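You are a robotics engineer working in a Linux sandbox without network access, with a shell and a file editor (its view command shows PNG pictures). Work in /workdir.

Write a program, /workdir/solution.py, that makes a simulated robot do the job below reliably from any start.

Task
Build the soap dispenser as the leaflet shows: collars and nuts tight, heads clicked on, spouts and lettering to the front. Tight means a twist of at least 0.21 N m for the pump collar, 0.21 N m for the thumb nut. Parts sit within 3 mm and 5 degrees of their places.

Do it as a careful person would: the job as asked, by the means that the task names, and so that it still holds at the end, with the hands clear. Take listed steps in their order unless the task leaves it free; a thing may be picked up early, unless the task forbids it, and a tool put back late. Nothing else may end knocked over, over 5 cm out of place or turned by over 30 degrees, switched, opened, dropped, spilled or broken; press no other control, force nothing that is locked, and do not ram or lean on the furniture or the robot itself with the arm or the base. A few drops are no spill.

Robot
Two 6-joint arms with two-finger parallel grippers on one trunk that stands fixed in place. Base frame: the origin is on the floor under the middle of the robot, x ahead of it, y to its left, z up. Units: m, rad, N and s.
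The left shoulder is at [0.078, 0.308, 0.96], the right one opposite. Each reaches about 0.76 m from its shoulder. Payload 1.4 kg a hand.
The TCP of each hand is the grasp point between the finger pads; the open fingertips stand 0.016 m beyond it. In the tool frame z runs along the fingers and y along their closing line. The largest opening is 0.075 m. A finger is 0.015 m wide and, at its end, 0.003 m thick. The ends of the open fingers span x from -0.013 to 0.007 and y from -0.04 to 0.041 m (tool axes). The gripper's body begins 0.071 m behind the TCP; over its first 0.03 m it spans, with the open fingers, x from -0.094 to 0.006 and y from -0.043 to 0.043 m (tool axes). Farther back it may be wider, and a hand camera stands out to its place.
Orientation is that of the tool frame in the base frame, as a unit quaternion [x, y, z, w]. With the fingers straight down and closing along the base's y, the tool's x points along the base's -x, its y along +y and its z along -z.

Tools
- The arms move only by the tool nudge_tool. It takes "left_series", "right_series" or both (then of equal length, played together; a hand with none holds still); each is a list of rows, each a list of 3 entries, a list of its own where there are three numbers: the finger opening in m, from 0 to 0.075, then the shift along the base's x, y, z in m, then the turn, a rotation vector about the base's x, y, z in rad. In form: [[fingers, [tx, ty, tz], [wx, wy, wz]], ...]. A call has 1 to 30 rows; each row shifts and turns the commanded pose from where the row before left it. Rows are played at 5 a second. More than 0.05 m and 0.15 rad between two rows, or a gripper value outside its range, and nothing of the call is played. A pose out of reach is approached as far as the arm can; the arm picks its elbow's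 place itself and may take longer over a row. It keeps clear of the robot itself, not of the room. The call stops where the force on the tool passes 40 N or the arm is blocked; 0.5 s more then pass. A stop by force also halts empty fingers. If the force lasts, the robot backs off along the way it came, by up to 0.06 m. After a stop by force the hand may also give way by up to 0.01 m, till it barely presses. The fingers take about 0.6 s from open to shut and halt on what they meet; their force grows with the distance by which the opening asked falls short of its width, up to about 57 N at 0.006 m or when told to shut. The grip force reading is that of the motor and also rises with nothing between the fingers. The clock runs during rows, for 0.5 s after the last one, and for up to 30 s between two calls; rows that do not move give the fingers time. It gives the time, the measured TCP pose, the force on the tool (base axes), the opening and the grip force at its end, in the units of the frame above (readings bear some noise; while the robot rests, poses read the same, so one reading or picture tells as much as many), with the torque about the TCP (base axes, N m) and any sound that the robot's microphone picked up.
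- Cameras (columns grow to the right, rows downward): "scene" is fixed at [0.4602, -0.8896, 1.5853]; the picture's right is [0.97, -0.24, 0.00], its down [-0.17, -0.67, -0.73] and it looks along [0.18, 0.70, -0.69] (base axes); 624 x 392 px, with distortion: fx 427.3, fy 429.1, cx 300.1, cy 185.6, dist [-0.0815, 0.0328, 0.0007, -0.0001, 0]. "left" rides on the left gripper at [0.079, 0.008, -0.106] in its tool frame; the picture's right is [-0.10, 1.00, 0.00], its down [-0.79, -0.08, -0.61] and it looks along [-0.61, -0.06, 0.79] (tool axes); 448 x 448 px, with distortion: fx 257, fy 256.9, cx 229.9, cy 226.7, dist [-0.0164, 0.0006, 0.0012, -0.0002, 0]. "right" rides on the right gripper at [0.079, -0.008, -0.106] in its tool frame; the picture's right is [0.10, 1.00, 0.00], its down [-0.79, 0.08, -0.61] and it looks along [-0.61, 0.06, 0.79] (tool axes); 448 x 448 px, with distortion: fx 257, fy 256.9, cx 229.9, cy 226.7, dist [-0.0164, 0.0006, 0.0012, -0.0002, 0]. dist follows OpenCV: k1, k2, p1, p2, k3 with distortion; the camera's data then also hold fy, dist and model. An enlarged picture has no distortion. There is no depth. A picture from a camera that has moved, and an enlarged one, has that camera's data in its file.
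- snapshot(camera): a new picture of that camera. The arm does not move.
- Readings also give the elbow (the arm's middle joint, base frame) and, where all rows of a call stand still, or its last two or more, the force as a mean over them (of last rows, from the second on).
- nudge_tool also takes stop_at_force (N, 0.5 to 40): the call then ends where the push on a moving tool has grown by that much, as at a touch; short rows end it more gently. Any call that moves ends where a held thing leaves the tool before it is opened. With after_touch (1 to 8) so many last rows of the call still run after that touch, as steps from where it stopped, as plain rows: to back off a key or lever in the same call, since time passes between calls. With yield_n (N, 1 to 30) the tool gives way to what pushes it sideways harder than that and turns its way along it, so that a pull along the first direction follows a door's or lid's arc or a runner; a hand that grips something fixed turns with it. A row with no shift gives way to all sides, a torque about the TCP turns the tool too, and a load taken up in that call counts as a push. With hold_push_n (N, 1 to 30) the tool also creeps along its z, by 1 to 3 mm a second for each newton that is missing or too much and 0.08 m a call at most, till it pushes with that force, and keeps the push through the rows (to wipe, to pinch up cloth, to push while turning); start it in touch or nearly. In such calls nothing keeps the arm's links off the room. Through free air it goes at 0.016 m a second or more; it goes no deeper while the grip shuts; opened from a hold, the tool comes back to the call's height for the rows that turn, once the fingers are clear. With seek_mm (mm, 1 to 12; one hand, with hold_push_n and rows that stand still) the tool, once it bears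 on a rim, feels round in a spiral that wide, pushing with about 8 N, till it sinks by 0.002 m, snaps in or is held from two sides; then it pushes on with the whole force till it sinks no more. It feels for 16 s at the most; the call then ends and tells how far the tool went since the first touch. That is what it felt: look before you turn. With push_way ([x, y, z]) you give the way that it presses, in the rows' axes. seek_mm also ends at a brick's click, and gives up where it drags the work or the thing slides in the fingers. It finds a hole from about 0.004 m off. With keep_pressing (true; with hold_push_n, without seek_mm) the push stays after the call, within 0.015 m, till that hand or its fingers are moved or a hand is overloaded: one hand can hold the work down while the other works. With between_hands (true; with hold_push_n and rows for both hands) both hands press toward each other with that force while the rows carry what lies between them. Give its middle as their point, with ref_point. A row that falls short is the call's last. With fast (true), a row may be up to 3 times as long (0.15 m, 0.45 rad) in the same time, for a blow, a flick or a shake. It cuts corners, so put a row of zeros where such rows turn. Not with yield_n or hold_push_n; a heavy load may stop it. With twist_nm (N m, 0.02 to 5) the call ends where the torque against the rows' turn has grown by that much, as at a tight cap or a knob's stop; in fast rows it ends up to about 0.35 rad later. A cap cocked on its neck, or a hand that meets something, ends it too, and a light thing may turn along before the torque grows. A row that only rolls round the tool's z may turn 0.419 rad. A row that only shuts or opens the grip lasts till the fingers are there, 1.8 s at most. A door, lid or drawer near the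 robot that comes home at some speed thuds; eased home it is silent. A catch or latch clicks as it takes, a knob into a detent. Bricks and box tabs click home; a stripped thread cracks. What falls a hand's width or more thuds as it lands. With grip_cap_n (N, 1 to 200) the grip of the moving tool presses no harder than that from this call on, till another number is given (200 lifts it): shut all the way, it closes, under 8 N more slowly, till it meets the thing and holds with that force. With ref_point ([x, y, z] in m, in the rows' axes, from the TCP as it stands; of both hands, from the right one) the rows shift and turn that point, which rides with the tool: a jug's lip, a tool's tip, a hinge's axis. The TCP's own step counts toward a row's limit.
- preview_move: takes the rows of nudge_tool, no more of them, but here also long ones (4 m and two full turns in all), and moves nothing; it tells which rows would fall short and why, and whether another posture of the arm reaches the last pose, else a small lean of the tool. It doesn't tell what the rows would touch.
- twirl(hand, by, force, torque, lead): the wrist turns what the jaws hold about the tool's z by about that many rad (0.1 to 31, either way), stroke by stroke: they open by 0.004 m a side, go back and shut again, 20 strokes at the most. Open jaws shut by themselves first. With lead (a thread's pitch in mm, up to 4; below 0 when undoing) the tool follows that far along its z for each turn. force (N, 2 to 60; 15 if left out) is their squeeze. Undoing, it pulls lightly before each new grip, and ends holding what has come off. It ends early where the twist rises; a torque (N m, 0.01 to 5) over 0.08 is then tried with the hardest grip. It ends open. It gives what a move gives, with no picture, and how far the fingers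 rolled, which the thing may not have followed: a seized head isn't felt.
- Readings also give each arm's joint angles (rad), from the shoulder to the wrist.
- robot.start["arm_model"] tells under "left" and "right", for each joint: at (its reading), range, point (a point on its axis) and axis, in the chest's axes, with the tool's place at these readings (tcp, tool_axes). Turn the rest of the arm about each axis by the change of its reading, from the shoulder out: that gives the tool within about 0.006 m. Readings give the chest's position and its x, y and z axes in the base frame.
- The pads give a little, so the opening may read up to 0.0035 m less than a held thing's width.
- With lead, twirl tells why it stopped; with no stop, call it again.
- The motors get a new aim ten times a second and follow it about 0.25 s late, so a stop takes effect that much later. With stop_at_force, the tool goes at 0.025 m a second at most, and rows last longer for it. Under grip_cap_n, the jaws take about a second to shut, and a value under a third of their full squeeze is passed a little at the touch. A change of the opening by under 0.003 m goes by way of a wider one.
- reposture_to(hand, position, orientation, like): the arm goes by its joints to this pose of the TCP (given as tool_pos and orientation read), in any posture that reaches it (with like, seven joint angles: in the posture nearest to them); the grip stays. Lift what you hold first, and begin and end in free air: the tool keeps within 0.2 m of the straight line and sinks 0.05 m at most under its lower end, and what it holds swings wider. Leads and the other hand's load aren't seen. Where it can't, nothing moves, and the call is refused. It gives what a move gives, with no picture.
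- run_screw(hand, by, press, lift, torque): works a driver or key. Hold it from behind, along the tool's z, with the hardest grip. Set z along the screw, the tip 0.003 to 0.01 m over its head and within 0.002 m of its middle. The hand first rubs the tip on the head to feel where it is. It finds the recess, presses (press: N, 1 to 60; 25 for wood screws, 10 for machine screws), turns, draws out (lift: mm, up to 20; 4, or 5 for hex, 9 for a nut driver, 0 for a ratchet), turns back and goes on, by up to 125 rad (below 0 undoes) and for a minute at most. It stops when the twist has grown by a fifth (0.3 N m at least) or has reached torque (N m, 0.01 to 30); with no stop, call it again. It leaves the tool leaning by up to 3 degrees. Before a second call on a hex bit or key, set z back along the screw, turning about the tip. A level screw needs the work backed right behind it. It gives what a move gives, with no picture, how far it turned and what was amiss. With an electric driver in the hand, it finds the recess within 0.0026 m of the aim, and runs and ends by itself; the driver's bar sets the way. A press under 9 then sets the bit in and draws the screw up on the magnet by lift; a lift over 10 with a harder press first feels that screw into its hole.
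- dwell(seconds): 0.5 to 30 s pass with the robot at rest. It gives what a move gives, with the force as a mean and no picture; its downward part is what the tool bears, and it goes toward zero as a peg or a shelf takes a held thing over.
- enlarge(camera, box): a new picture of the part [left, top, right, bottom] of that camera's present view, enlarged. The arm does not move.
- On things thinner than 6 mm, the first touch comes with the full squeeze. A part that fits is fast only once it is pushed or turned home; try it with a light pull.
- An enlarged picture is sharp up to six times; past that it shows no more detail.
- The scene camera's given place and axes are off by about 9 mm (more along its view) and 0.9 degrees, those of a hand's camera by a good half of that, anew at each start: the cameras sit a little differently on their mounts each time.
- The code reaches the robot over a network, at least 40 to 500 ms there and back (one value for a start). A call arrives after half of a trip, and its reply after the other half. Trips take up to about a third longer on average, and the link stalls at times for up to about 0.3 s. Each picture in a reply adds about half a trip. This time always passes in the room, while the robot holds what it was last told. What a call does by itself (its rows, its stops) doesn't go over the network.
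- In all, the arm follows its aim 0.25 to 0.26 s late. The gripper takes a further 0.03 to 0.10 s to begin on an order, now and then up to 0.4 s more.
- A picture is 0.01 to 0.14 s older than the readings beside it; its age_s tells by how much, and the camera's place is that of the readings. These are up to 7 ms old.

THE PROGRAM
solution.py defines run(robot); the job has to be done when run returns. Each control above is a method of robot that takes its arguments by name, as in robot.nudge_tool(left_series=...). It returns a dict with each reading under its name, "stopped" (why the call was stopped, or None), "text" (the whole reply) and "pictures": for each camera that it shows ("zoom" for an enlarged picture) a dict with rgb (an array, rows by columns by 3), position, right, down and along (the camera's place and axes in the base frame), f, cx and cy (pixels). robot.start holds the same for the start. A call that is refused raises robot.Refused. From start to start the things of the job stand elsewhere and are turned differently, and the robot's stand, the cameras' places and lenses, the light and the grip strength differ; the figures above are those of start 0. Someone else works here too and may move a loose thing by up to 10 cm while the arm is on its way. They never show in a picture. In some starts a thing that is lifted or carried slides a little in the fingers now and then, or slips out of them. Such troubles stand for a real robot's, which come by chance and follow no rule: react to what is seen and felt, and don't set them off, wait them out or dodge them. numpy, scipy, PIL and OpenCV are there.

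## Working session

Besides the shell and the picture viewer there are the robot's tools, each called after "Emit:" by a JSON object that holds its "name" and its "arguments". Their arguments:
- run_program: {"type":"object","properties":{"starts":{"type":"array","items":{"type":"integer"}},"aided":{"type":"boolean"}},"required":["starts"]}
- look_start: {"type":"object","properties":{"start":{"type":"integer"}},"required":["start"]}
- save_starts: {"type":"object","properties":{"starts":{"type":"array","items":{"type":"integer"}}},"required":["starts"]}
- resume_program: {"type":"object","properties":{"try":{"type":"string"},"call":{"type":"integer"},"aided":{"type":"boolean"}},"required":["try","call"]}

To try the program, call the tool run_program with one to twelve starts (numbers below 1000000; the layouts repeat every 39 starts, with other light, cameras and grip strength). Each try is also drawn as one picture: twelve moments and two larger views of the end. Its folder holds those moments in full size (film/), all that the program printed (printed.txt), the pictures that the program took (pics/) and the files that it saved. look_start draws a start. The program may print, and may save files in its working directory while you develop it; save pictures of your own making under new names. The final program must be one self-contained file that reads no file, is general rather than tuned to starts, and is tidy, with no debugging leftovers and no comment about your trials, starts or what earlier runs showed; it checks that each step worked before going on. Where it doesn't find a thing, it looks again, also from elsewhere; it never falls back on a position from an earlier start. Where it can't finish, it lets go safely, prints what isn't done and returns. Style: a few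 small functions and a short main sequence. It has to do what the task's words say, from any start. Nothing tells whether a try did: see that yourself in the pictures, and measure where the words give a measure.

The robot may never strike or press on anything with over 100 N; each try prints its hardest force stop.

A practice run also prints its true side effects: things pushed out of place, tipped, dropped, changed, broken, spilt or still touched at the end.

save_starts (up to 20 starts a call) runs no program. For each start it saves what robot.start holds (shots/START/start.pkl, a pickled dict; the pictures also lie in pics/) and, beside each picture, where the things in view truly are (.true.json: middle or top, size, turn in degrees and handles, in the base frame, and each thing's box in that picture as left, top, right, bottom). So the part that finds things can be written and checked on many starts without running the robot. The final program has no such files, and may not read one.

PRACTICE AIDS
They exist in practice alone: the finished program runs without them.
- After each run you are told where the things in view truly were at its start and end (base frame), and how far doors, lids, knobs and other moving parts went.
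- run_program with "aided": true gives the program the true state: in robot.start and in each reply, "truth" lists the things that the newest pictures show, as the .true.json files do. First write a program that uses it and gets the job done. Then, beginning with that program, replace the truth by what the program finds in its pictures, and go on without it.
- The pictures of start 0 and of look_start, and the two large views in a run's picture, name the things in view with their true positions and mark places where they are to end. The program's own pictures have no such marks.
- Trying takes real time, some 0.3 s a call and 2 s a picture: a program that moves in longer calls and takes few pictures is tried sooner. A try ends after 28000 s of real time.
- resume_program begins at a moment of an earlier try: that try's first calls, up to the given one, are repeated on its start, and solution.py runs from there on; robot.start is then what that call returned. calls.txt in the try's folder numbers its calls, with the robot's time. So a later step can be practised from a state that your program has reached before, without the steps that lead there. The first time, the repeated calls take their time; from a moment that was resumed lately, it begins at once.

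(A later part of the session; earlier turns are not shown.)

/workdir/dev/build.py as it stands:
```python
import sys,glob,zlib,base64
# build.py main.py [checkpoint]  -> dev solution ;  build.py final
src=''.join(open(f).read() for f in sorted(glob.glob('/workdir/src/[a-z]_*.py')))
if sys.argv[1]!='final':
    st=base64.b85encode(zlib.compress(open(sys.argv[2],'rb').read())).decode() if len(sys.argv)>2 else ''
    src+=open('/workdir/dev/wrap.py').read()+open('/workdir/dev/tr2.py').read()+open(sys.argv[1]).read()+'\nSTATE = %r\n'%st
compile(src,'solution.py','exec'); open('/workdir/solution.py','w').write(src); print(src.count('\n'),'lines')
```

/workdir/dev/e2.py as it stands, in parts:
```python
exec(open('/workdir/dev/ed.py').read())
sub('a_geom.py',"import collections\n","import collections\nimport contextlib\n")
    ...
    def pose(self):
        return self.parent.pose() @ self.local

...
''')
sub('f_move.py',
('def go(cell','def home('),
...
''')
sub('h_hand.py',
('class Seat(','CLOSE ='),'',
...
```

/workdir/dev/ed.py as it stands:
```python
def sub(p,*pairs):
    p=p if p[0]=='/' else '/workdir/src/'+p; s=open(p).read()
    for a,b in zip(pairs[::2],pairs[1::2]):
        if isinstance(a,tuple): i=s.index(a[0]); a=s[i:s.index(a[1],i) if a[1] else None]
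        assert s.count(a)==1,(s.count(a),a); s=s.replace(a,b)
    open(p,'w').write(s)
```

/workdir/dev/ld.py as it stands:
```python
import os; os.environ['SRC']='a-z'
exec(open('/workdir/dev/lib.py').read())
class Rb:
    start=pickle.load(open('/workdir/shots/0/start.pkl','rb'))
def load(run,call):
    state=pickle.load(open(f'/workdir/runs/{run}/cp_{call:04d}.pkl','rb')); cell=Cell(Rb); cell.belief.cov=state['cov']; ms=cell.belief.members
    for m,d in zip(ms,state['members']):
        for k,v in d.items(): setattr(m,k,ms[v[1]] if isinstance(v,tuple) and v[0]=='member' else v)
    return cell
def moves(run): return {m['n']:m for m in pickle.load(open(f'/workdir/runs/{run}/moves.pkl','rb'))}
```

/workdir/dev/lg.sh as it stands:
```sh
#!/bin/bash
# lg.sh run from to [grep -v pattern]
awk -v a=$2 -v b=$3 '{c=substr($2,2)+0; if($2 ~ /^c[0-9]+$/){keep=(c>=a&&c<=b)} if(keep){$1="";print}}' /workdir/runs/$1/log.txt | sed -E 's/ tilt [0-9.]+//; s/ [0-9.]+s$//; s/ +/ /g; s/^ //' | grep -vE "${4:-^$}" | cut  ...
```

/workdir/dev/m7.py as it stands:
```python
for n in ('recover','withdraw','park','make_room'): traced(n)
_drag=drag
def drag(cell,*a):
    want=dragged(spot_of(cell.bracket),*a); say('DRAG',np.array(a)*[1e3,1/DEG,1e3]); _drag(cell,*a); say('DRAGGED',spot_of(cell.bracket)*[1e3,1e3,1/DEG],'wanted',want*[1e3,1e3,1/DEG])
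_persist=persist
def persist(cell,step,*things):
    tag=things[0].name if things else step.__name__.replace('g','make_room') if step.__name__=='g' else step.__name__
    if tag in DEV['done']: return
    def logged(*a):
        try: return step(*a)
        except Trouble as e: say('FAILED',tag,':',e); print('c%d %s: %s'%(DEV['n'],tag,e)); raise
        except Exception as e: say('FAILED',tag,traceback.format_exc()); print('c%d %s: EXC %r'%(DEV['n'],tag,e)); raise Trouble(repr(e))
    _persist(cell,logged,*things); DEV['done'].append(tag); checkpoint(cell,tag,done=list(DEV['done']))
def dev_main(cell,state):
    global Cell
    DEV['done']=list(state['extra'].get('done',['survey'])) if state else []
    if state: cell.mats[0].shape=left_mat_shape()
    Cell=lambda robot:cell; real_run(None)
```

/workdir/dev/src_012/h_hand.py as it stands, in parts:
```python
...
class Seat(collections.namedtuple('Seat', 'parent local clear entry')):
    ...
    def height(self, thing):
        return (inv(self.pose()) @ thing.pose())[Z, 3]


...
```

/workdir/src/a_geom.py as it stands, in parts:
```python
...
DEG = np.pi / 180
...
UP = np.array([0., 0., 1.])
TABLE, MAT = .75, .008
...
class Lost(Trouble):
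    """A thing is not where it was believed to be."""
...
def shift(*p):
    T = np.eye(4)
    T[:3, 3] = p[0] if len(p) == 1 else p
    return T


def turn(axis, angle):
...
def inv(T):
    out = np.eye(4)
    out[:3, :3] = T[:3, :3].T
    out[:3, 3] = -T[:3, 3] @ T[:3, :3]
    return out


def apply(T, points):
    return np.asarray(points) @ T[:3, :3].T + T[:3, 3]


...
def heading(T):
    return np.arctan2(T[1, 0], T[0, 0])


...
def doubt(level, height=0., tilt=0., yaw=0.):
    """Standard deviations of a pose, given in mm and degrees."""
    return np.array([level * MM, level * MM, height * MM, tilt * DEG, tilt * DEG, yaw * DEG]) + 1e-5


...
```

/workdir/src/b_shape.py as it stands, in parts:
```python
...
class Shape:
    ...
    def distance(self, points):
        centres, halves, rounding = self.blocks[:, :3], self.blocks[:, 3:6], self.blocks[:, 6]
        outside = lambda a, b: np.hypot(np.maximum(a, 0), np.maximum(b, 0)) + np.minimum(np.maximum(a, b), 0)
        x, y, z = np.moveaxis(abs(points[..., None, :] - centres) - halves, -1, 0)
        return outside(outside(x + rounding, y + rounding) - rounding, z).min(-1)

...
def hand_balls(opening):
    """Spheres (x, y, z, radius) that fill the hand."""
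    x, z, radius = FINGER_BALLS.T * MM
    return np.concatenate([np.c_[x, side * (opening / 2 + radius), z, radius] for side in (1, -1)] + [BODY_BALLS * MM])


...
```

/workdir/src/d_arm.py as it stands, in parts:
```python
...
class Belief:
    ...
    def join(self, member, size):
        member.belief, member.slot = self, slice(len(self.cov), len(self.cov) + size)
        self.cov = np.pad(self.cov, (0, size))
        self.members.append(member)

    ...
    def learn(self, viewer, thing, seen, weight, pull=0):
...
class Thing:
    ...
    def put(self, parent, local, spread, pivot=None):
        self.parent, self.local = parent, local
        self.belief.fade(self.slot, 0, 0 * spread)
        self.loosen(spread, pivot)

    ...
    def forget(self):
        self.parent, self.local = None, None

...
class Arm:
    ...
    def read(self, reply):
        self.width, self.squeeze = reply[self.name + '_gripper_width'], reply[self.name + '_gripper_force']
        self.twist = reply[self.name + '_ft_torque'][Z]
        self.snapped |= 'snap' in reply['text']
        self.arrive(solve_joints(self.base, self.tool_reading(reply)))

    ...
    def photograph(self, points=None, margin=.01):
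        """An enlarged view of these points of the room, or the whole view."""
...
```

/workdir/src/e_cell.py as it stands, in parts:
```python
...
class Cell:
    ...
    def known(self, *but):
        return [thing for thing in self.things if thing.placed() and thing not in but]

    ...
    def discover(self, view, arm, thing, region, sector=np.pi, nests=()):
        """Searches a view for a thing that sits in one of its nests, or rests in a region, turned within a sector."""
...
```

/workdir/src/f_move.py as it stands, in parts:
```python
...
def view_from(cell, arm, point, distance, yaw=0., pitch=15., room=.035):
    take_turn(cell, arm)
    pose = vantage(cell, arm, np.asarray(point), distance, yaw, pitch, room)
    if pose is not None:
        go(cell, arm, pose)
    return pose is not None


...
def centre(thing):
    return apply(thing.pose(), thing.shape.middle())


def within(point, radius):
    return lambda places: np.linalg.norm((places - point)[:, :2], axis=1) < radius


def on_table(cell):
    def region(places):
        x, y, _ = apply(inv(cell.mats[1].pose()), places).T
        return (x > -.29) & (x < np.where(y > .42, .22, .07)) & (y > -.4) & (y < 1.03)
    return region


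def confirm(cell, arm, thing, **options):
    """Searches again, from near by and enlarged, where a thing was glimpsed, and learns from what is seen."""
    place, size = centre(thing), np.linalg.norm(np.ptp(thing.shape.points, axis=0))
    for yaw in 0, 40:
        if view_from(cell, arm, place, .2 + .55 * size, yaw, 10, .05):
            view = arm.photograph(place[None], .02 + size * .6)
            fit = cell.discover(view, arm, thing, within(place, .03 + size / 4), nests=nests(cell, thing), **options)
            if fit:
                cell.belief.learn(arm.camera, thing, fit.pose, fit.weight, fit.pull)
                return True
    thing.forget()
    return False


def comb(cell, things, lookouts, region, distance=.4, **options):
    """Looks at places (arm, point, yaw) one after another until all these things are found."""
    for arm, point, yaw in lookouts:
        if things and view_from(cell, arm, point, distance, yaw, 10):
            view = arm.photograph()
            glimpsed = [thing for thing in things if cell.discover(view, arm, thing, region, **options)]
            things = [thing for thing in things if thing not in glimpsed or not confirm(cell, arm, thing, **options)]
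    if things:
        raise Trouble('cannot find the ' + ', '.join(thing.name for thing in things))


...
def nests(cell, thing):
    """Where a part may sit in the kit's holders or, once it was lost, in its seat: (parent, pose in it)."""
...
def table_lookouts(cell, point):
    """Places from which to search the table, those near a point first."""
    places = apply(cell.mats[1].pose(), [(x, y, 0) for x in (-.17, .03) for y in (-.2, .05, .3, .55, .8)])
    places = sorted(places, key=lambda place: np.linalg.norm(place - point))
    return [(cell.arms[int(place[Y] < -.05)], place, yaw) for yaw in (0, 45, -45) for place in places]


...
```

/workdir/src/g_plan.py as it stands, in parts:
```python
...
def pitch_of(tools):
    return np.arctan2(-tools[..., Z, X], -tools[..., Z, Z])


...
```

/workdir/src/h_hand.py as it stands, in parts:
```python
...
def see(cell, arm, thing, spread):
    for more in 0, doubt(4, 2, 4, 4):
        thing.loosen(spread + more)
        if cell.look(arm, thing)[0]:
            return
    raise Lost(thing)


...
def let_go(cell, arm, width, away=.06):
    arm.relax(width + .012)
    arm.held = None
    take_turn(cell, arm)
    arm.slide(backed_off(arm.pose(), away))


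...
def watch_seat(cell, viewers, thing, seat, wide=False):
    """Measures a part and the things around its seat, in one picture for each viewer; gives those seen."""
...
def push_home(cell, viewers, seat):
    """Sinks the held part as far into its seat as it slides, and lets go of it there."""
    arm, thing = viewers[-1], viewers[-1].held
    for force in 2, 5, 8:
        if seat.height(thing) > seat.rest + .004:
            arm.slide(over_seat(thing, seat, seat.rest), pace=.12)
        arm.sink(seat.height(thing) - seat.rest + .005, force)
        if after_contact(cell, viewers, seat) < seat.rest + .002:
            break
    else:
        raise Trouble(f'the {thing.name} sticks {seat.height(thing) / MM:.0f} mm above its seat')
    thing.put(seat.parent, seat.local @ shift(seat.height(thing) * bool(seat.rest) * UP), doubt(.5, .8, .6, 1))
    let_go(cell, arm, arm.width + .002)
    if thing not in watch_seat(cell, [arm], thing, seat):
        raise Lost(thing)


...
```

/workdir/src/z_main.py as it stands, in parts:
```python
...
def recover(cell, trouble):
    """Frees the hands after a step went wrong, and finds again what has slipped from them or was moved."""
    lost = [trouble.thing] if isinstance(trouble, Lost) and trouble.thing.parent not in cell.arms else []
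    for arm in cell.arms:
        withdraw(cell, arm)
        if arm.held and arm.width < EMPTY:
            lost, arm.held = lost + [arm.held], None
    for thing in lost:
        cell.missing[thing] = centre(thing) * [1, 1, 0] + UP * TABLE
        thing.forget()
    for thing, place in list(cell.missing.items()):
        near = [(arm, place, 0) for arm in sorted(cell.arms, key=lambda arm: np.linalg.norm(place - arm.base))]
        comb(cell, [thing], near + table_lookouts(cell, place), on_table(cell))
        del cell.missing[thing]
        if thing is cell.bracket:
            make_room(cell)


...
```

```bash
cd /workdir; awk '{c=substr($2,2)+0} c>=100 && c<=150' dev/mock4/log.txt | cut -c1-170 | head -60
```

```text
 164.3 c100 MOCK released refill green (100.2 -542.5 -23.7 | 1.6 -3.3 49.9) world (402.7 569.7 726.3 | -4.4 -1.6 -140.0)
 165.3 c101   grip 70.2 -> 70.2 0N
 168.2 c103  fit l green refill OK sc 0.62 tint 1.00 n 331 sur 0.7 moved (3.99 0.04 0.78 | 0.05 -0.00 -0.19) truth [-1.9 -2.9  0.2] tilt 0 0.4s
 168.2 c103 DRAG [124. -90. 160.]
 168.2 c103 drag 
 175.1 c105  fit l bracket OK sc 0.55 tint 0.62 n 817 sur 0.2 moved (0.52 -0.14 0.37 | 0.02 0.06 -0.22) truth [-1.8  1.6  0. ] tilt 0 0.5s
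 178.2 c107  fit l bracket OK sc 0.43 tint 0.46 n 294 sur 0.1 moved (-0.11 0.27 0.18 | -0.00 0.04 0.03) truth [-1.8  1.3  0. ] tilt 0 0.4s
 182.6 c110   trim 3 (2.05 -2.17 3.85 | -0.46 -0.53 0.22) -> (-0.27 0.57 0.63 | 0.26 0.08 0.22)
 183.6 c111   grip 0.0 -> 12.2 57N
 188.4 c112 let_go left 
 189.6 c113 MOCK released bracket (0.0 0.0 0.0 | 0.0 0.0 0.0) world (230.3 56.4 752.0 | 5.2 -2.5 168.7)
 190.6 c114   grip 38.0 -> 38.0 0N
 196.7 c117  fit l bracket BAD sc 0.07 tint 0.38 n 1073 sur 1.2 moved (0.00 0.00 0.00 | 0.00 0.00 0.00) truth [ 61.9 -43.5   0. ] tilt 0 0.5s
 197.2 c118  fit l bracket BAD sc 0.07 tint 0.55 n 1124 sur 3.1 moved (0.00 0.00 0.00 | 0.00 0.00 0.00) truth [ 61.9 -43.5   0. ] tilt 0 0.7s
 197.2 c118 TROUBLE in drag lost sight of the bracket
 197.2 c118 FAILED make_room : lost sight of the bracket
 197.2 c118 recover 
 197.2 c118 withdraw left 
 199.4 c120   grip 50.0 -> 50.0 0N
 199.4 c120 withdraw right 
 201.6 c122   grip 75.0 -> 75.0 0N
 201.6 c122 comb 
 204.3 c124  discover l bracket sc 0.28 tint 1.00 n 565 sur 17.2 (232.2 55.8 751.6 | -2.6 0.2 168.6) truth [-5.2  2.1  0. ] tilt 0 6.4s
 207.2 c126  discover l bracket sc 0.30 tint 1.00 n 820 sur 1.1 (233.7 55.0 749.2 | 0.5 0.1 168.8) truth [-1.8 -0.8  0. ] tilt 0 4.3s
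 207.2 c126 make_room 
 207.2 c126 DRAG [-124.  -90.  160.]
 207.2 c126 drag 
 215.5 c129  fit r bracket OK sc 0.50 tint 0.51 n 938 sur 0.7 moved (2.22 1.63 0.16 | 0.12 0.02 0.12) truth [-1.  0. -0.] tilt 0 0.5s
 218.6 c131  fit r bracket OK sc 0.42 tint 0.43 n 350 sur 0.0 moved (0.14 0.29 -0.02 | 0.03 -0.02 0.01) truth [-1.1 -0.1 -0. ] tilt 0 0.3s
 227.0 c137   trim 6 (1.02 1.71 3.85 | 0.54 -0.30 0.08) -> (-0.09 0.19 2.67 | 0.17 0.01 0.15)
 228.0 c138   grip 0.0 -> 12.1 57N
 232.8 c139 let_go right 
 234.0 c140 MOCK released bracket (0.0 0.0 0.0 | 0.0 0.0 0.0) world (406.5 10.5 747.8 | -3.6 2.1 167.0)
 235.0 c141   grip 38.0 -> 38.0 0N
 241.1 c144  fit r bracket BAD sc 0.05 tint 0.53 n 1033 sur 7.9 moved (0.00 0.00 0.00 | 0.00 0.00 0.00) truth [-65.7  42.    0. ] tilt 0 0.6s
 241.6 c145  fit r bracket BAD sc 0.05 tint 0.59 n 1007 sur 7.2 moved (0.00 0.00 0.00 | 0.00 0.00 0.00) truth [-65.7  42.    0. ] tilt 0 0.6s
 241.6 c145 TROUBLE in drag lost sight of the bracket
 241.6 c145 recover 
 241.6 c145 withdraw left 
 243.8 c147   grip 62.0 -> 62.0 0N
 243.8 c147 withdraw right 
 246.0 c149   grip 50.0 -> 50.0 0N
 246.0 c149 comb 
```

```bash
cd /workdir; timeout 560 python3 dev/mock.py 10 | tail -20;  grep -E "CHECKPOINT|FAILED|HIT" dev/mock10/log.txt | cut -c1-150
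```

```text
c124 orange plate: lost sight of the orange plate
Stopped, as cannot find the orange plate. Not done: orange plate, purple plate, green plate, orange refill, purple refill, green refill, insert 1, insert 2, insert 3, collar 1, collar 2, collar 3, lock bar, nut 1, nut 2, head 1, head 2, head 3
t 1228 calls 658 real 332
 133.4 c85 CHECKPOINT survey
 133.4 c85 CHECKPOINT make_room
 182.0 c120 MOCK HIT {'bracket': np.float64(-0.0023091173354025858)}
 191.1 c124 FAILED orange plate : lost sight of the orange plate
1227.9 c658 CHECKPOINT end
```

```bash
cd /workdir; cat > dev/e3.py <<'E'
exec(open('/workdir/dev/ed.py').read())
sub('f_move.py',
('def confirm','def comb'),
'''def search_near(cell, arm, thing, place, radius=.03, **options):
    """Searches for a thing around a place, from near by and enlarged, and learns from what is seen."""
    size = np.linalg.norm(np.ptp(thing.shape.points, axis=0))
    for yaw in 0, 40:
        if view_from(cell, arm, place, .17 + radius + .55 * size, yaw, 10, .05):
            view = arm.photograph(place[None], radius + .55 * size)
            fit = cell.discover(view, arm, thing, within(place, radius + size / 4), nests=nests(cell, thing), **options)
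            if fit:
                cell.belief.learn(arm.camera, thing, fit.pose, fit.weight, fit.pull)
                return True
    thing.forget()
    return False


''',
"""            things = [thing for thing in things if thing not in glimpsed or not confirm(cell, arm, thing, **options)]
""","""            found = [thing for thing in glimpsed if search_near(cell, arm, thing, centre(thing), **options)]
            things = [thing for thing in things if thing not in found]
""")
sub('z_main.py',
"centre(thing) * [1, 1, 0] + UP * TABLE","np.minimum(centre(thing), [np.inf, np.inf, TABLE + .07])",
('        near = [(arm','        del cell'),
"""        arms = sorted(cell.arms, key=lambda arm: np.linalg.norm(place - arm.base))
        if not any(search_near(cell, arm, thing, place, .12) for arm in arms):
            comb(cell, [thing], table_lookouts(cell, place), on_table(cell))
""")
sub('h_hand.py',
"""    thing.put(seat.parent, seat.local @ shift(seat.height(thing) * bool(seat.rest) * UP), doubt(.5, .8, .6, 1))
    let_go(cell, arm, arm.width + .002)
    if thing not in watch_seat(cell, [arm], thing, seat):
        raise Lost(thing)
""","""    thing.put(seat.parent, seat.local @ shift(seat.height(thing) * bool(seat.rest) * UP), doubt(.5, .8, .6, 1))
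    let_go(cell, arm, arm.width + .002)
    if thing not in watch_seat(cell, [arm], thing, seat):
        see(cell, arm, thing, doubt(.5, 1.5, 3, 1))
""")
E
python3 dev/e3.py; python3 dev/build.py dev/m7.py
```

```text
2150 lines
```

Emit:
{"name": "run_program", "arguments": {"starts": [49,41,46,54,43,42], "aided": true}}

```text
start 49: the program ran to its end; ended at 2298 s after 1462 calls; force stops 0; side effects: none; picture: runs/022_start49/film.png
truly, at the start (base frame, m): dispenser bracket middle [0.404, -0.077, 0.818], turned -106.0 degrees; shampoo refill middle [0.54, 0.186, 0.82], turned 48.0 degrees; pump insert middle [0.595, -0.323, 0.831], turned -90.0 degrees; conditioner plate middle [0.478, 0.135, 0.773], turned -90.0 degrees; conditioner refill middle [0.7, 0.342, 0.812], turned -32.0 degrees; pump insert middle [0.595, -0.385, 0.831], turned -90.0 degrees; body wash plate middle [0.478, 0.315, 0.773], turned -90.0 degrees; body wash refill middle [0.652, 0.243, 0.812], turned 165.0 degrees; pump insert middle [0.595, -0.447, 0.831], turned -90.0 degrees; lock bar middle [0.403, 0.225, 0.77], turned -90.0 degrees; pump collar middle [0.528, -0.315, 0.766], turned -90.0 degrees; pump head middle [0.457, -0.315, 0.768], turned -90.0 degrees; pump collar middle [0.528, -0.385, 0.766], turned -90.0 degrees; pump head middle [0.457, -0.385, 0.768], turned -90.0 degrees; pump collar middle [0.528, -0.455, 0.766], turned -90.0 degrees; pump head middle [0.457, -0.455, 0.768], turned -90.0 degrees
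truly, at the end (base frame, m): dispenser bracket middle [0.404, -0.077, 0.818], turned -106.0 degrees; shampoo plate middle [0.395, -0.005, 0.78], turned -106.0 degrees; shampoo refill middle [0.428, -0.013, 0.817], turned 74.0 degrees; pump insert middle [0.428, -0.013, 0.836], turned -52.0 degrees; conditioner plate middle [0.376, -0.07, 0.78], turned -106.0 degrees; conditioner refill middle [0.41, -0.079, 0.817], turned -106.0 degrees; pump insert middle [0.41, -0.078, 0.836], turned -49.0 degrees; body wash plate middle [0.358, -0.134, 0.78], turned -106.0 degrees; body wash refill middle [0.391, -0.144, 0.817], turned 74.0 degrees; pump insert middle [0.391, -0.144, 0.836], turned -46.0 degrees; lock bar middle [0.409, -0.079, 0.868], turned -106.0 degrees; pump collar middle [0.391, -0.144, 0.875], turned -79.0 degrees; pump head middle [0.379, -0.14, 0.907], turned -106.0 degrees; pump collar middle [0.41, -0.079, 0.875], turned -63.0 degrees; pump head middle [0.415, -0.009, 0.907], turned -106.0 degrees; pump collar middle [0.428, -0.013, 0.875], turned -54.0 degrees
c738 collar 2: the fingers do not get around the collar 2
t 2298 calls 1462 real 3423

start 41: the program ran to its end; ended at 1053 s after 629 calls; force stops 0; side effects: none; picture: runs/022_start41/film.png
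truly, at the start (base frame, m): dispenser bracket middle [0.416, -0.08, 0.818], turned -95.0 degrees; shampoo plate middle [0.378, 0.225, 0.773], turned -90.0 degrees; shampoo refill middle [0.568, 0.161, 0.771], turned -42.0 degrees; pump insert middle [0.495, -0.323, 0.831], turned -90.0 degrees; conditioner plate middle [0.378, 0.135, 0.773], turned -90.0 degrees; conditioner refill middle [0.495, 0.424, 0.812], turned -135.0 degrees; pump insert middle [0.495, -0.385, 0.831], turned -90.0 degrees; body wash plate middle [0.378, 0.315, 0.773], turned -90.0 degrees; body wash refill middle [0.326, 0.03, 0.812], turned 98.0 degrees; pump insert middle [0.495, -0.447, 0.831], turned -90.0 degrees; lock bar middle [0.303, 0.225, 0.77], turned -90.0 degrees; pump collar middle [0.428, -0.315, 0.766], turned -90.0 degrees; pump head middle [0.357, -0.315, 0.768], turned -90.0 degrees; pump collar middle [0.428, -0.385, 0.766], turned -90.0 degrees; pump head middle [0.357, -0.385, 0.768], turned -90.0 degrees; pump collar middle [0.428, -0.455, 0.766], turned -90.0 degrees
truly, at the end (base frame, m): dispenser bracket middle [0.416, -0.08, 0.818], turned -95.0 degrees; shampoo plate middle [0.394, -0.009, 0.78], turned -94.0 degrees; shampoo refill middle [0.428, -0.012, 0.817], turned -95.0 degrees; pump insert middle [0.428, -0.013, 0.836], turned -54.0 degrees; conditioner plate middle [0.388, -0.077, 0.78], turned -94.0 degrees; conditioner refill middle [0.423, -0.08, 0.817], turned 85.0 degrees; pump insert middle [0.423, -0.081, 0.836], turned -66.0 degrees; body wash plate middle [0.383, -0.145, 0.78], turned -95.0 degrees; body wash refill middle [0.417, -0.148, 0.817], turned 85.0 degrees; pump insert middle [0.418, -0.148, 0.836], turned -66.0 degrees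; lock bar middle [0.303, 0.225, 0.77], turned -90.0 degrees; pump collar middle [0.428, -0.315, 0.766], turned -90.0 degrees; pump head middle [0.357, -0.315, 0.768], turned -90.0 degrees; pump collar middle [0.428, -0.385, 0.766], turned -90.0 degrees; pump head middle [0.357, -0.385, 0.768], turned -90.0 degrees; pump collar middle [0.492, -0.386, 0.766], turned -95.0 degrees
c597 collar 1: lost sight of the collar 1
c603 collar 1: no grip brings the collar 1 to its place
c607 collar 1: no grip brings the collar 1 to its place
c611 collar 1: no grip brings the collar 1 to its place
c615 collar 1: no grip brings the collar 1 to its place
c619 collar 1: no grip brings the collar 1 to its place
c623 collar 1: no grip brings the collar 1 to its place
Stopped, as no grip brings the collar 1 to its place. Not done: collar 1, collar 2, collar 3, lock bar, nut 1, nut 2, head 1, head 2, head 3
t 1053 calls 629 real 1456

start 46: the program ran to its end; ended at 2718 s after 1506 calls; force stops 0; side effects: none; picture: runs/022_start46/film.png
truly, at the start (base frame, m): dispenser bracket middle [0.422, 0.017, 0.818], turned -96.0 degrees; shampoo plate middle [0.528, 0.325, 0.773], turned -90.0 degrees; shampoo refill middle [0.671, 0.514, 0.812], turned -140.0 degrees; pump insert middle [0.645, -0.223, 0.831], turned -90.0 degrees; conditioner plate middle [0.528, 0.235, 0.773], turned -90.0 degrees; conditioner refill middle [0.75, 0.229, 0.812], turned -111.0 degrees; pump insert middle [0.645, -0.285, 0.831], turned -90.0 degrees; body wash plate middle [0.528, 0.415, 0.773], turned -90.0 degrees; body wash refill middle [0.764, 0.37, 0.812], turned -4.0 degrees; pump insert middle [0.645, -0.347, 0.831], turned -90.0 degrees; lock bar middle [0.453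, 0.325, 0.77], turned -90.0 degrees; pump collar middle [0.578, -0.215, 0.766], turned -90.0 degrees; pump head middle [0.507, -0.215, 0.768], turned -90.0 degrees; pump collar middle [0.578, -0.285, 0.766], turned -90.0 degrees; pump head middle [0.507, -0.285, 0.768], turned -90.0 degrees; pump collar middle [0.578, -0.355, 0.766], turned -90.0 degrees
truly, at the end (base frame, m): dispenser bracket middle [0.421, 0.017, 0.818], turned -96.0 degrees; shampoo plate middle [0.401, 0.087, 0.78], turned -96.0 degrees; shampoo refill middle [0.435, 0.084, 0.817], turned 84.0 degrees; pump insert middle [0.435, 0.085, 0.836], turned -73.0 degrees; conditioner plate middle [0.393, 0.02, 0.78], turned -96.0 degrees; conditioner refill middle [0.428, 0.017, 0.817], turned -96.0 degrees; pump insert middle [0.428, 0.017, 0.836], turned -51.0 degrees; body wash plate middle [0.386, -0.047, 0.78], turned -96.0 degrees; body wash refill middle [0.421, -0.051, 0.817], turned -96.0 degrees; pump insert middle [0.422, -0.051, 0.836], turned -81.0 degrees; lock bar middle [0.427, 0.016, 0.868], turned 84.0 degrees; pump collar middle [0.435, 0.084, 0.875], turned -61.0 degrees; pump head middle [0.409, -0.049, 0.907], turned -97.0 degrees; pump collar middle [0.421, -0.051, 0.875], turned -60.0 degrees; pump head middle [0.415, 0.018, 0.907], turned -96.0 degrees; pump collar middle [0.428, 0.017, 0.875], turned -77.0 degrees
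c290 purple refill: the fingers do not get around the purple refill
c395 purple refill: the purple refill sticks 12 mm above its seat
c616 insert 3: lost sight of the insert 3
c934 collar 3: the right arm was stopped: stopped in row 1 (right hand): the held thing left the tool; the commanded pose is now the measured one
t 2718 calls 1506 real 3984

start 54: the program ran to its end; ended at 289 s after 142 calls; force stops 0; side effects: none; picture: runs/022_start54/film.png
truly, at the start (base frame, m): dispenser bracket middle [0.444, 0.054, 0.818], turned -75.0 degrees; shampoo plate middle [0.428, 0.375, 0.773], turned -90.0 degrees; shampoo refill middle [0.525, 0.498, 0.82], turned 164.0 degrees; pump insert middle [0.545, -0.173, 0.831], turned -90.0 degrees; conditioner plate middle [0.428, 0.285, 0.773], turned -90.0 degrees; conditioner refill middle [0.293, 0.463, 0.812], turned -89.0 degrees; pump insert middle [0.545, -0.235, 0.831], turned -90.0 degrees; body wash plate middle [0.428, 0.465, 0.773], turned -90.0 degrees; body wash refill middle [0.328, 0.126, 0.812], turned 179.0 degrees; pump insert middle [0.545, -0.297, 0.831], turned -90.0 degrees; lock bar middle [0.353, 0.375, 0.77], turned -90.0 degrees; pump collar middle [0.478, -0.165, 0.766], turned -90.0 degrees; pump head middle [0.407, -0.165, 0.768], turned -90.0 degrees; pump collar middle [0.478, -0.235, 0.766], turned -90.0 degrees; pump head middle [0.407, -0.235, 0.768], turned -90.0 degrees; pump collar middle [0.478, -0.305, 0.766], turned -90.0 degrees
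truly, at the end (base frame, m): dispenser bracket middle [0.405, 0.04, 0.818], turned -92.0 degrees; shampoo plate middle [0.428, 0.375, 0.773], turned -90.0 degrees; shampoo refill middle [0.525, 0.498, 0.82], turned 164.0 degrees; pump insert middle [0.545, -0.173, 0.831], turned -90.0 degrees; conditioner plate middle [0.428, 0.285, 0.773], turned -90.0 degrees; conditioner refill middle [0.293, 0.463, 0.812], turned -89.0 degrees; pump insert middle [0.545, -0.235, 0.831], turned -90.0 degrees; body wash plate middle [0.428, 0.465, 0.773], turned -90.0 degrees; body wash refill middle [0.345, 0.646, 0.812], turned -128.0 degrees; pump insert middle [0.545, -0.297, 0.831], turned -90.0 degrees; lock bar middle [0.353, 0.375, 0.77], turned -90.0 degrees; pump collar middle [0.478, -0.165, 0.766], turned -90.0 degrees; pump head middle [0.407, -0.165, 0.768], turned -90.0 degrees; pump collar middle [0.478, -0.235, 0.766], turned -90.0 degrees; pump head middle [0.407, -0.235, 0.768], turned -90.0 degrees; pump collar middle [0.478, -0.305, 0.766], turned -90.0 degrees
c112 orange plate: no grip brings the orange plate to its place
c116 orange plate: no grip brings the orange plate to its place
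c120 orange plate: no grip brings the orange plate to its place
c124 orange plate: no grip brings the orange plate to its place
c128 orange plate: no grip brings the orange plate to its place
c132 orange plate: no grip brings the orange plate to its place
c136 orange plate: no grip brings the orange plate to its place
Stopped, as no grip brings the orange plate to its place. Not done: orange plate, purple plate, green plate, orange refill, purple refill, green refill, insert 1, insert 2, insert 3, collar 1, collar 2, collar 3, lock bar, nut 1, nut 2, head 1, head 2, head 3
t 289 calls 142 real 478

start 43: the program ran to its end; ended at 3760 s after 2107 calls; force stops 1, the hardest at 40 N; side effects: none; picture: runs/022_start43/film.png
truly, at the start (base frame, m): dispenser bracket middle [0.413, 0.017, 0.818], turned 80.0 degrees; shampoo plate middle [0.378, 0.325, 0.773], turned -90.0 degrees; shampoo refill middle [0.294, 0.134, 0.812], turned 28.0 degrees; pump insert middle [0.495, -0.223, 0.831], turned -90.0 degrees; conditioner plate middle [0.378, 0.235, 0.773], turned -90.0 degrees; conditioner refill middle [0.564, 0.261, 0.812], turned 61.0 degrees; pump insert middle [0.495, -0.285, 0.831], turned -90.0 degrees; body wash plate middle [0.378, 0.415, 0.773], turned -90.0 degrees; body wash refill middle [0.276, 0.528, 0.812], turned -97.0 degrees; pump insert middle [0.495, -0.347, 0.831], turned -90.0 degrees; lock bar middle [0.303, 0.325, 0.77], turned -90.0 degrees; pump collar middle [0.428, -0.215, 0.766], turned -90.0 degrees; pump head middle [0.357, -0.215, 0.768], turned -90.0 degrees; pump collar middle [0.428, -0.285, 0.766], turned -90.0 degrees; pump head middle [0.357, -0.285, 0.768], turned -90.0 degrees; pump collar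 middle [0.428, -0.355, 0.766], turned -90.0 degrees
truly, at the end (base frame, m): dispenser bracket middle [0.395, 0.014, 0.818], turned -84.0 degrees; shampoo plate middle [0.36, 0.078, 0.78], turned -84.0 degrees; shampoo refill middle [0.394, 0.083, 0.817], turned 96.0 degrees; pump insert middle [0.394, 0.082, 0.836], turned -37.0 degrees; conditioner plate middle [0.367, 0.011, 0.78], turned -83.0 degrees; conditioner refill middle [0.402, 0.015, 0.817], turned 96.0 degrees; pump insert middle [0.401, 0.015, 0.836], turned -51.0 degrees; body wash plate middle [0.374, -0.057, 0.78], turned -84.0 degrees; body wash refill middle [0.409, -0.053, 0.817], turned 97.0 degrees; pump insert middle [0.41, -0.052, 0.836], turned -55.0 degrees; lock bar middle [0.401, 0.014, 0.868], turned 96.0 degrees; pump collar middle [0.409, -0.053, 0.875], turned -83.0 degrees; pump head middle [0.388, 0.014, 0.907], turned -83.0 degrees; pump collar middle [0.402, 0.015, 0.875], turned -76.0 degrees; pump head middle [0.397, -0.054, 0.907], turned -82.0 degrees; pump head middle [0.38, 0.08, 0.907], turned -81.0 degrees
c112 make_room: the left arm was stopped: out of reach
c119 make_room: lost sight of the bracket
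c143 make_room: the fingers do not get around the bracket
c905 green refill: the green refill does not go into its seat
c1122 collar 1: the fingers do not get around the collar 1
c1234 collar 2: the fingers do not get around the collar 2
c1300 collar 2: the fingers do not get around the collar 2
c1373 collar 3: the fingers do not get around the collar 3
c1443 collar 3: the collar 3 sticks 13 mm above its seat
c1541 lock bar: the left arm was stopped: stopped in row 5 (left hand): the held thing left the tool; the commanded pose is now the measured one
t 3760 calls 2107 real 5585

start 42: the program ran to its end; ended at 2438 s after 1351 calls; force stops 1, the hardest at 40 N; side effects: none; picture: runs/022_start42/film.png
truly, at the start (base frame, m): dispenser bracket middle [0.511, -0.041, 0.818], turned -118.0 degrees; shampoo plate middle [0.484, 0.282, 0.773], turned -86.0 degrees; shampoo refill middle [0.599, 0.517, 0.771], turned 150.0 degrees; pump insert middle [0.595, -0.273, 0.831], turned -90.0 degrees; conditioner plate middle [0.49, 0.192, 0.773], turned -86.0 degrees; conditioner refill middle [0.68, 0.386, 0.774], turned -171.0 degrees; pump insert middle [0.595, -0.335, 0.831], turned -90.0 degrees; body wash plate middle [0.478, 0.372, 0.773], turned -86.0 degrees; body wash refill middle [0.536, 0.21, 0.82], turned 123.0 degrees; pump insert middle [0.595, -0.397, 0.831], turned -90.0 degrees; lock bar middle [0.41, 0.277, 0.77], turned -86.0 degrees; pump collar middle [0.528, -0.265, 0.766], turned -90.0 degrees; pump head middle [0.457, -0.265, 0.768], turned -90.0 degrees; pump collar middle [0.528, -0.335, 0.766], turned -90.0 degrees; pump head middle [0.457, -0.335, 0.768], turned -90.0 degrees; pump collar middle [0.528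, -0.405, 0.766], turned -90.0 degrees
truly, at the end (base frame, m): dispenser bracket middle [0.487, 0.052, 0.818], turned 34.0 degrees; shampoo plate middle [0.445, -0.01, 0.78], turned 34.0 degrees; shampoo refill middle [0.427, 0.019, 0.817], turned -146.0 degrees; pump insert middle [0.427, 0.018, 0.836], turned 71.0 degrees; conditioner plate middle [0.502, 0.028, 0.78], turned 34.0 degrees; conditioner refill middle [0.483, 0.057, 0.817], turned 34.0 degrees; pump insert middle [0.483, 0.056, 0.836], turned 77.0 degrees; body wash plate middle [0.559, 0.065, 0.78], turned 34.0 degrees; body wash refill middle [0.54, 0.094, 0.817], turned -146.0 degrees; pump insert middle [0.539, 0.094, 0.836], turned 87.0 degrees; lock bar middle [0.405, 0.284, 0.77], turned -85.0 degrees; pump collar middle [0.529, -0.265, 0.766], turned -90.0 degrees; pump head middle [0.457, -0.265, 0.768], turned -90.0 degrees; pump collar middle [0.529, -0.335, 0.766], turned -90.0 degrees; pump head middle [0.457, -0.335, 0.768], turned -90.0 degrees; pump collar middle [0.427, 0.019, 0.875], turned 65.0 degrees
c315 purple refill: the fingers do not get around the purple refill
c330 purple refill: the left arm was stopped: stopped in row 18 (left hand): the arm was blocked; the commanded pose is now the measured one
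c338 purple refill: the left arm was stopped: stopped in row 2 (left hand): the arm was blocked; the commanded pose is now the measured one
c344 purple refill: the left arm was stopped: stopped in row 3 (left hand): the arm was blocked; the commanded pose is now the measured one
c361 purple refill: the left arm was stopped: stopped in row 4 (left hand): the force on the tool passed its limit at 40 N (the readings are from after the stop); the commanded pose is now the measured one
c827 collar 1: lost sight of the collar 1
Stopped, as cannot find the collar 1. Not done: collar 1, collar 2, collar 3, lock bar, nut 1, nut 2, head 1, head 2, head 3
t 2438 calls 1351 real 2908
```

```bash
cd /workdir
cp -r src src_022
```

```text
(no output)
```

View /workdir/runs/022_start49/film.png

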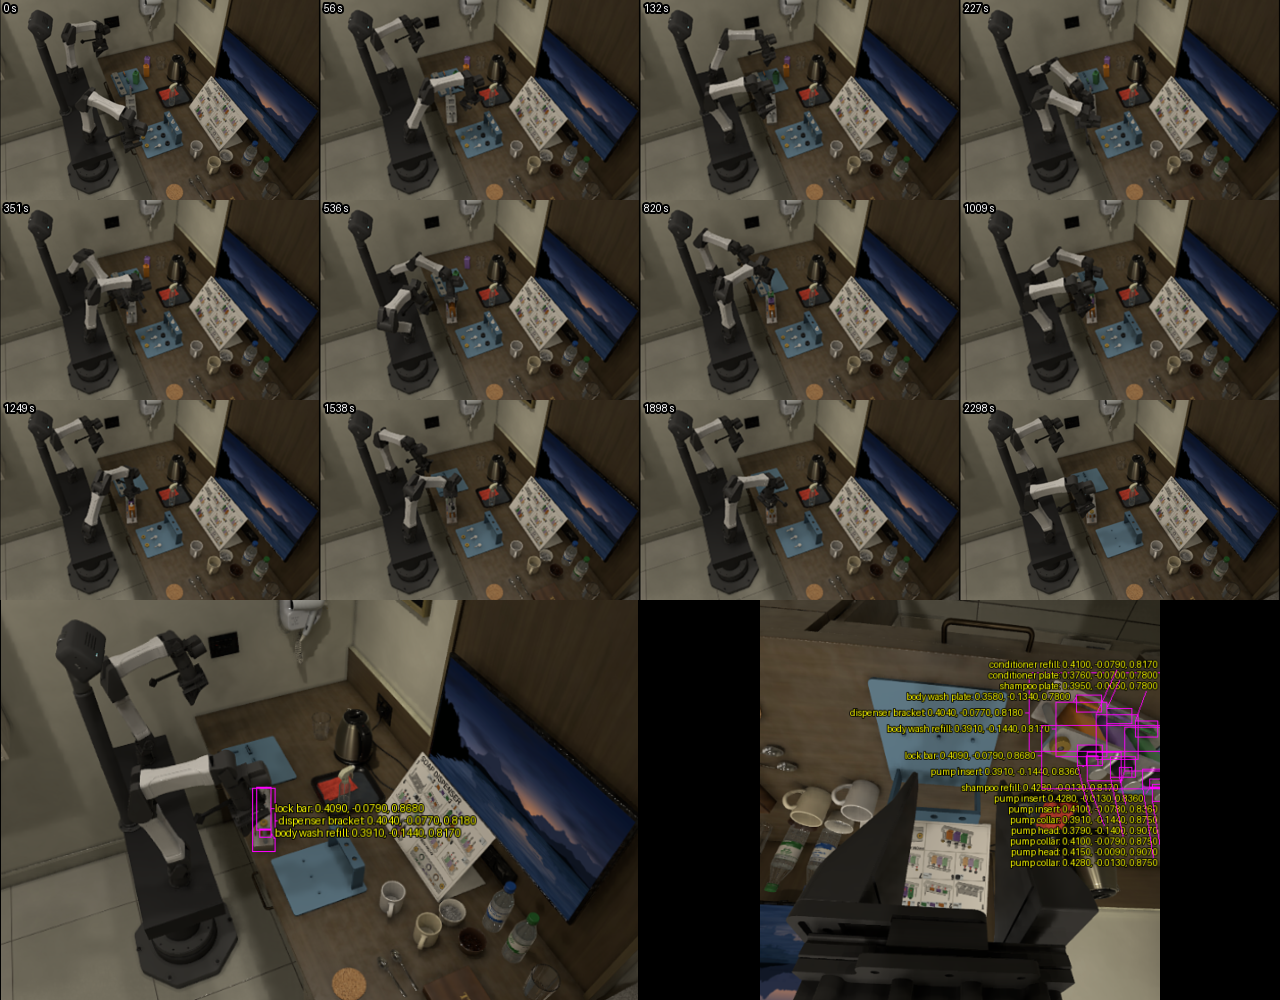

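```bash
cd /workdir; bash dev/lg.sh 022_start49 722 750 "^$" 170; echo; for r in "1108 1122" "1220 1234" "1286 1300" "1360 1373"; do bash dev/lg.sh 022_start43 $r "fit|SEAT|grip" 170; done
```

```text
c723 TIGHTEN True 0.1 3 (-0.13 -0.36 0.50 | 0.05 -0.03 -1.53) F [-3.7, 3.0, -1.1] T [-0.05, 0.0, 0.51]
c725 grip 45.0 -> 45.3 0N
c726 fit l green refill OK sc 0.47 tint 1.00 n 65 sur 1.5 moved (0.60 1.64 0.06 | 0.10 -0.02 -0.37) truth [-4.6 1.4 -0.1]
c726 fit l insert 1 OK sc 0.31 tint 1.00 n 87 sur 7.1 moved (-0.33 0.48 0.61 | 0.51 -0.09 -0.14) truth [-4.6 1.7 1. ]
c726 fit l collar 1 OK sc 0.39 tint 1.00 n 214 sur 8.3 moved (0.08 0.23 1.46 | -0.20 -0.00 0.05) truth [-4.3 1.3 1.5]
c726 SEAT collar 1 True (0.1 0.1 1.4 | -0.1 0.0 -0.0) sd [0.2 0.1 0.3] true [429. -13. 875.] yaw -55
c727 CHECKPOINT collar 1
c727 plan collar 2 right w31 z11 yaw -0 pitch 30 slack 1.21 -> yaw 29 pitch 29 slack 0.98 final
c727 pick right collar 2
c730 fit r collar 2 OK sc 0.54 tint 1.00 n 336 sur 4.4 moved (1.40 2.31 -0.00 | -0.07 0.12 -7.47) truth [-1.3 6.4 0.5]
c732 fit r collar 2 OK sc 0.52 tint 0.88 n 326 sur 4.5 moved (0.89 -1.45 -0.03 | -0.14 0.08 -0.99) truth [-0.6 5.3 0.5]
c738 trim 6 (2.60 -3.20 -5.41 | -0.47 -0.29 -1.66) -> (-0.98 -3.39 -4.99 | -0.58 0.67 -1.59)
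c738 TROUBLE in pick the fingers do not get around the collar 2
c738 FAILED collar 2 : the fingers do not get around the collar 2
c738 recover
c738 withdraw left
c740 grip 57.3 -> 57.5 0N
c740 withdraw right
c742 grip 55.4 -> 55.0 0N
c744 plan collar 2 right w31 z11 yaw -9 pitch 38 slack 1.03 -> yaw 29 pitch 37 slack 0.89 final
c744 pick right collar 2
c746 fit r collar 2 OK sc 0.60 tint 1.00 n 327 sur 2.6 moved (1.37 1.23 -0.19 | -0.10 0.10 -1.62) truth [-1.9 5.3 0.4]
c748 fit r collar 2 OK sc 0.54 tint 0.82 n 304 sur 1.6 moved (0.93 0.11 -0.16 | -0.09 0.03 0.28) truth [-0.8 5.2 0.4]
c750 trim 2 (0.19 -0.59 -1.61 | -0.08 0.14 -0.03) -> (-0.12 0.45 0.08 | -0.10 0.36 -0.09)

c1108 > stops so far: 1, the hardest at 40 N
c1109 > stops so far: 1, the hardest at 40 N
c1110 > stops so far: 1, the hardest at 40 N
c1111 > stops so far: 1, the hardest at 40 N
c1112 CHECKPOINT insert 3
c1112 plan collar 1 right w31 z11 yaw -0 pitch 30 slack 0.73 -> yaw 51 pitch 29 slack 0.91 final
c1112 pick right collar 1
c1113 > stops so far: 1, the hardest at 40 N
c1115 > stops so far: 1, the hardest at 40 N
c1117 > stops so far: 1, the hardest at 40 N
c1118 > stops so far: 1, the hardest at 40 N
c1119 > stops so far: 1, the hardest at 40 N
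c1120 > stops so far: 1, the hardest at 40 N
c1121 > stops so far: 1, the hardest at 40 N
c1122 > stops so far: 1, the hardest at 40 N
c1122 trim 6 (4.56 0.41 0.13 | 0.15 -0.87 -0.11) -> (4.13 0.03 1.28 | -0.02 -0.70 -0.05)
c1122 TROUBLE in pick the fingers do not get around the collar 1
c1122 FAILED collar 1 : the fingers do not get around the collar 1
c1122 recover
c1122 withdraw left
c1220 > stops so far: 1, the hardest at 40 N
c1221 > stops so far: 1, the hardest at 40 N
c1223 > stops so far: 1, the hardest at 40 N
c1223 CHECKPOINT collar 1
c1223 plan collar 2 right w31 z11 yaw -0 pitch 30 slack 0.71 -> yaw 35 pitch 30 slack 1.01 final
c1223 pick right collar 2
c1224 > stops so far: 1, the hardest at 40 N
c1225 > stops so far: 1, the hardest at 40 N
c1227 > stops so far: 1, the hardest at 40 N
c1229 > stops so far: 1, the hardest at 40 N
c1230 > stops so far: 1, the hardest at 40 N
c1231 > stops so far: 1, the hardest at 40 N
c1232 > stops so far: 1, the hardest at 40 N
c1233 > stops so far: 1, the hardest at 40 N
c1234 > stops so far: 1, the hardest at 40 N
c1234 trim 6 (4.94 -1.90 -0.18 | 0.23 -0.90 1.75) -> (5.06 0.15 0.72 | 1.01 -0.82 1.12)
c1234 TROUBLE in pick the fingers do not get around the collar 2
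c1234 FAILED collar 2 : the fingers do not get around the collar 2
c1234 recover
c1234 withdraw left
c1286 > stops so far: 1, the hardest at 40 N
c1287 > stops so far: 1, the hardest at 40 N
c1288 > stops so far: 1, the hardest at 40 N
c1289 screw_down collar 2
c1290 > stops so far: 1, the hardest at 40 N
c1291 > stops so far: 1, the hardest at 40 N
c1293 > stops so far: 1, the hardest at 40 N
c1295 > stops so far: 1, the hardest at 40 N
c1296 > stops so far: 1, the hardest at 40 N
c1297 > stops so far: 1, the hardest at 40 N
c1298 > stops so far: 1, the hardest at 40 N
c1299 > stops so far: 1, the hardest at 40 N
c1300 > stops so far: 1, the hardest at 40 N
c1300 trim 6 (6.53 -4.33 3.69 | -0.27 -1.55 -0.38) -> (5.06 -3.43 4.60 | 2.68 1.78 -0.39)
c1300 TROUBLE in screw_down the fingers do not get around the collar 2
c1300 FAILED collar 2 : the fingers do not get around the collar 2
c1300 recover
c1300 withdraw left
c1360 > stops so far: 1, the hardest at 40 N
c1362 > stops so far: 1, the hardest at 40 N
c1362 CHECKPOINT collar 2
c1362 plan collar 3 right w31 z11 yaw 0 pitch 30 slack 0.75 -> yaw 36 pitch 30 slack 1.04 final
c1362 pick right collar 3
c1363 > stops so far: 1, the hardest at 40 N
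c1364 > stops so far: 1, the hardest at 40 N
c1366 > stops so far: 1, the hardest at 40 N
c1368 > stops so far: 1, the hardest at 40 N
c1369 > stops so far: 1, the hardest at 40 N
c1370 > stops so far: 1, the hardest at 40 N
c1371 > stops so far: 1, the hardest at 40 N
c1372 > stops so far: 1, the hardest at 40 N
c1373 > stops so far: 1, the hardest at 40 N
c1373 trim 6 (4.32 -0.39 -1.33 | 0.03 -0.37 -0.39) -> (4.35 -0.29 0.80 | 0.45 -0.33 -0.21)
c1373 TROUBLE in pick the fingers do not get around the collar 3
c1373 FAILED collar 3 : the fingers do not get around the collar 3
c1373 recover
c1373 withdraw left
```

```bash
cd /workdir; cat > dev/hit.py <<'E'
# hit.py run from to : forces and nearest things along the moves
exec(open('/workdir/dev/ld.py').read())
run,a,b=sys.argv[1],int(sys.argv[2]),int(sys.argv[3]); cps=[int(f[-8:-4]) for f in glob.glob(f'/workdir/runs/{run}/cp_*.pkl')]
cell=load(run,max(c for c in cps if c<=a)); M=moves(run)
for n in range(a,b+1):
    if n in M:
        m=M[n]; arm=getattr(cell,m['arm']); arm.q=m['q']; arm.way=m['way']; T=arm.pose(); bl=hand_balls(m['width']); out=[]
        for name,sh,P in [(t.name,t.shape,t.pose()) for t in cell.known()]+[('room',cell.room,cell.mats[1].pose()),('shelf',cell.shelf,np.eye(4))]:
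            d=sh.distance(apply(inv(P)@T,bl[:,:3]))-bl[:,3]
            if d.min()<.012: out.append('%s %.0f %s'%(name,d.min()*1e3,(bl[d.argmin(),:3]*1e3).round().astype(int)))
        print(n,m['arm'][0],(T[:3,3]*1e3).round().astype(int),'y%.0f p%.0f'%(heading(T@turn(Z,np.pi/2))/DEG-90,pitch_of(T)/DEG),'w%.0f'%(m['width']*1e3),'F',np.round(m['force']).astype(int),'T',np.round(m['torque'],1),'lag',(m['lag']*1e3).round().astype(int),'; '.join(out))
E
python3 dev/hit.py 022_start49 726 738;  python3 dev/hit.py 022_start43 1112 1122
```

```text
727 l [416 -10 949] y-22 p15 w45 F [ 0  1 -3] T [-0.  -0.1 -0.1] lag [ -3 -45   6   7   0  10] 
728 l [ 267  337 1069] y0 p15 w45 F [ 3 -2  2] T [ 0.1 -0.1  0.1] lag [ 20  -9   9  21 -15 -26] 
729 r [ 508 -383  813] y-0 p30 w44 F [ 0 -1  3] T [-0.1  0.1  0. ] lag [  7  24   6 -17  10 -19] 
731 r [ 520 -377  782] y-7 p30 w43 F [-11   1   6] T [ 0.1 -0.7  0.3] lag [ 11  34 -25 -31 -25 -24] right mat -2 [-82  32 -60]; collar 2 3 [  5 -23  14]
733 r [ 522 -378  782] y-7 p30 w44 F [-5  1  3] T [ 0.  -0.7  0.2] lag [  4   8  -8 -11 -18 -11] right mat -3 [-82  32 -60]; collar 2 4 [  5 -23  14]
734 r [ 522 -377  782] y-7 p30 w43 F [-7  0  4] T [ 0.2 -1.   0.3] lag [  1   8  -7 -12 -14  -1] right mat -3 [-82  32 -60]; collar 2 2 [  5 -23  14]
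735 r [ 522 -377  782] y-7 p30 w43 F [-7  1  5] T [ 0.2 -1.1  0.2] lag [  5   7  -5 -12 -25  -6] right mat -4 [-82  32 -60]; collar 2 2 [  5 -23  14]
736 r [ 523 -377  782] y-7 p30 w43 F [-7  0  3] T [ 0.2 -1.1  0.2] lag [  2   7  -9  -6 -19  -2] right mat -4 [-82  32 -60]; collar 2 2 [  5 -23  14]
737 r [ 523 -377  782] y-7 p30 w43 F [-7  0  4] T [ 0.2 -1.1  0.2] lag [  4   6  -7  -6 -23  -3] right mat -4 [-82  32 -60]; collar 2 2 [  5 -23  14]
738 r [ 524 -377  782] y-7 p31 w43 F [-4 -1  3] T [ 0.2 -0.9  0.2] lag [  3   5  -6  -4 -21  -2] right mat -4 [-82  32 -60]; collar 2 2 [  5 -23  14]
1113 r [ 416 -363  816] y-0 p30 w56 F [0 0 3] T [-0.1  0.  -0. ] lag [  1  15  21 -24  10 -10] 
1115 r [ 420 -360  777] y5 p29 w56 F [-4  2  4] T [-0.  -0.3 -0.1] lag [  2  16  -4 -36  17  12] right mat 1 [  5 -30  14]; collar 1 11 [ -3 -30  13]; room 9 [  5 -30  14]
1117 r [ 420 -360  775] y5 p29 w57 F [-4  1  2] T [-0.1 -0.4 -0.1] lag [  5  -5  -5 -16   4   3] right mat -0 [  5 -30  14]; collar 1 11 [ -3 -30  13]; room 8 [  5 -30  14]
1118 r [ 420 -360  775] y5 p29 w56 F [-3  0  2] T [-0.1 -0.3 -0.1] lag [  4  -4  -4 -19   6   2] right mat -0 [  5 -30  14]; collar 1 11 [ -3 -30  13]; room 8 [  5 -30  14]
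1119 r [ 421 -359  775] y5 p29 w56 F [-4  1  2] T [-0.1 -0.4 -0.1] lag [  3  -4  -4 -19   5   1] right mat -0 [  5 -30  14]; collar 1 11 [ -3 -30  13]; room 8 [  5 -30  14]
1120 r [ 421 -359  775] y5 p29 w57 F [-1  0  0] T [-0.  -0.3 -0.1] lag [  6  -4  -5 -16   0   1] right mat -0 [  5 -30  14]; collar 1 11 [ -3 -30  13]; room 8 [  5 -30  14]
1121 r [ 421 -360  775] y5 p29 w57 F [-3  0  0] T [-0.  -0.3 -0.1] lag [  4  -4  -5 -17   6   4] right mat -0 [  5 -30  14]; collar 1 11 [ -3 -30  13]; room 8 [  5 -30  14]
1122 r [ 421 -359  775] y5 p29 w57 F [-4  0  1] T [-0.  -0.3 -0.1] lag [  5  -5  -3 -19   2   2] right mat -0 [  5 -30  14]; collar 1 11 [ -3 -30  13]; room 8 [  5 -30  14]
```

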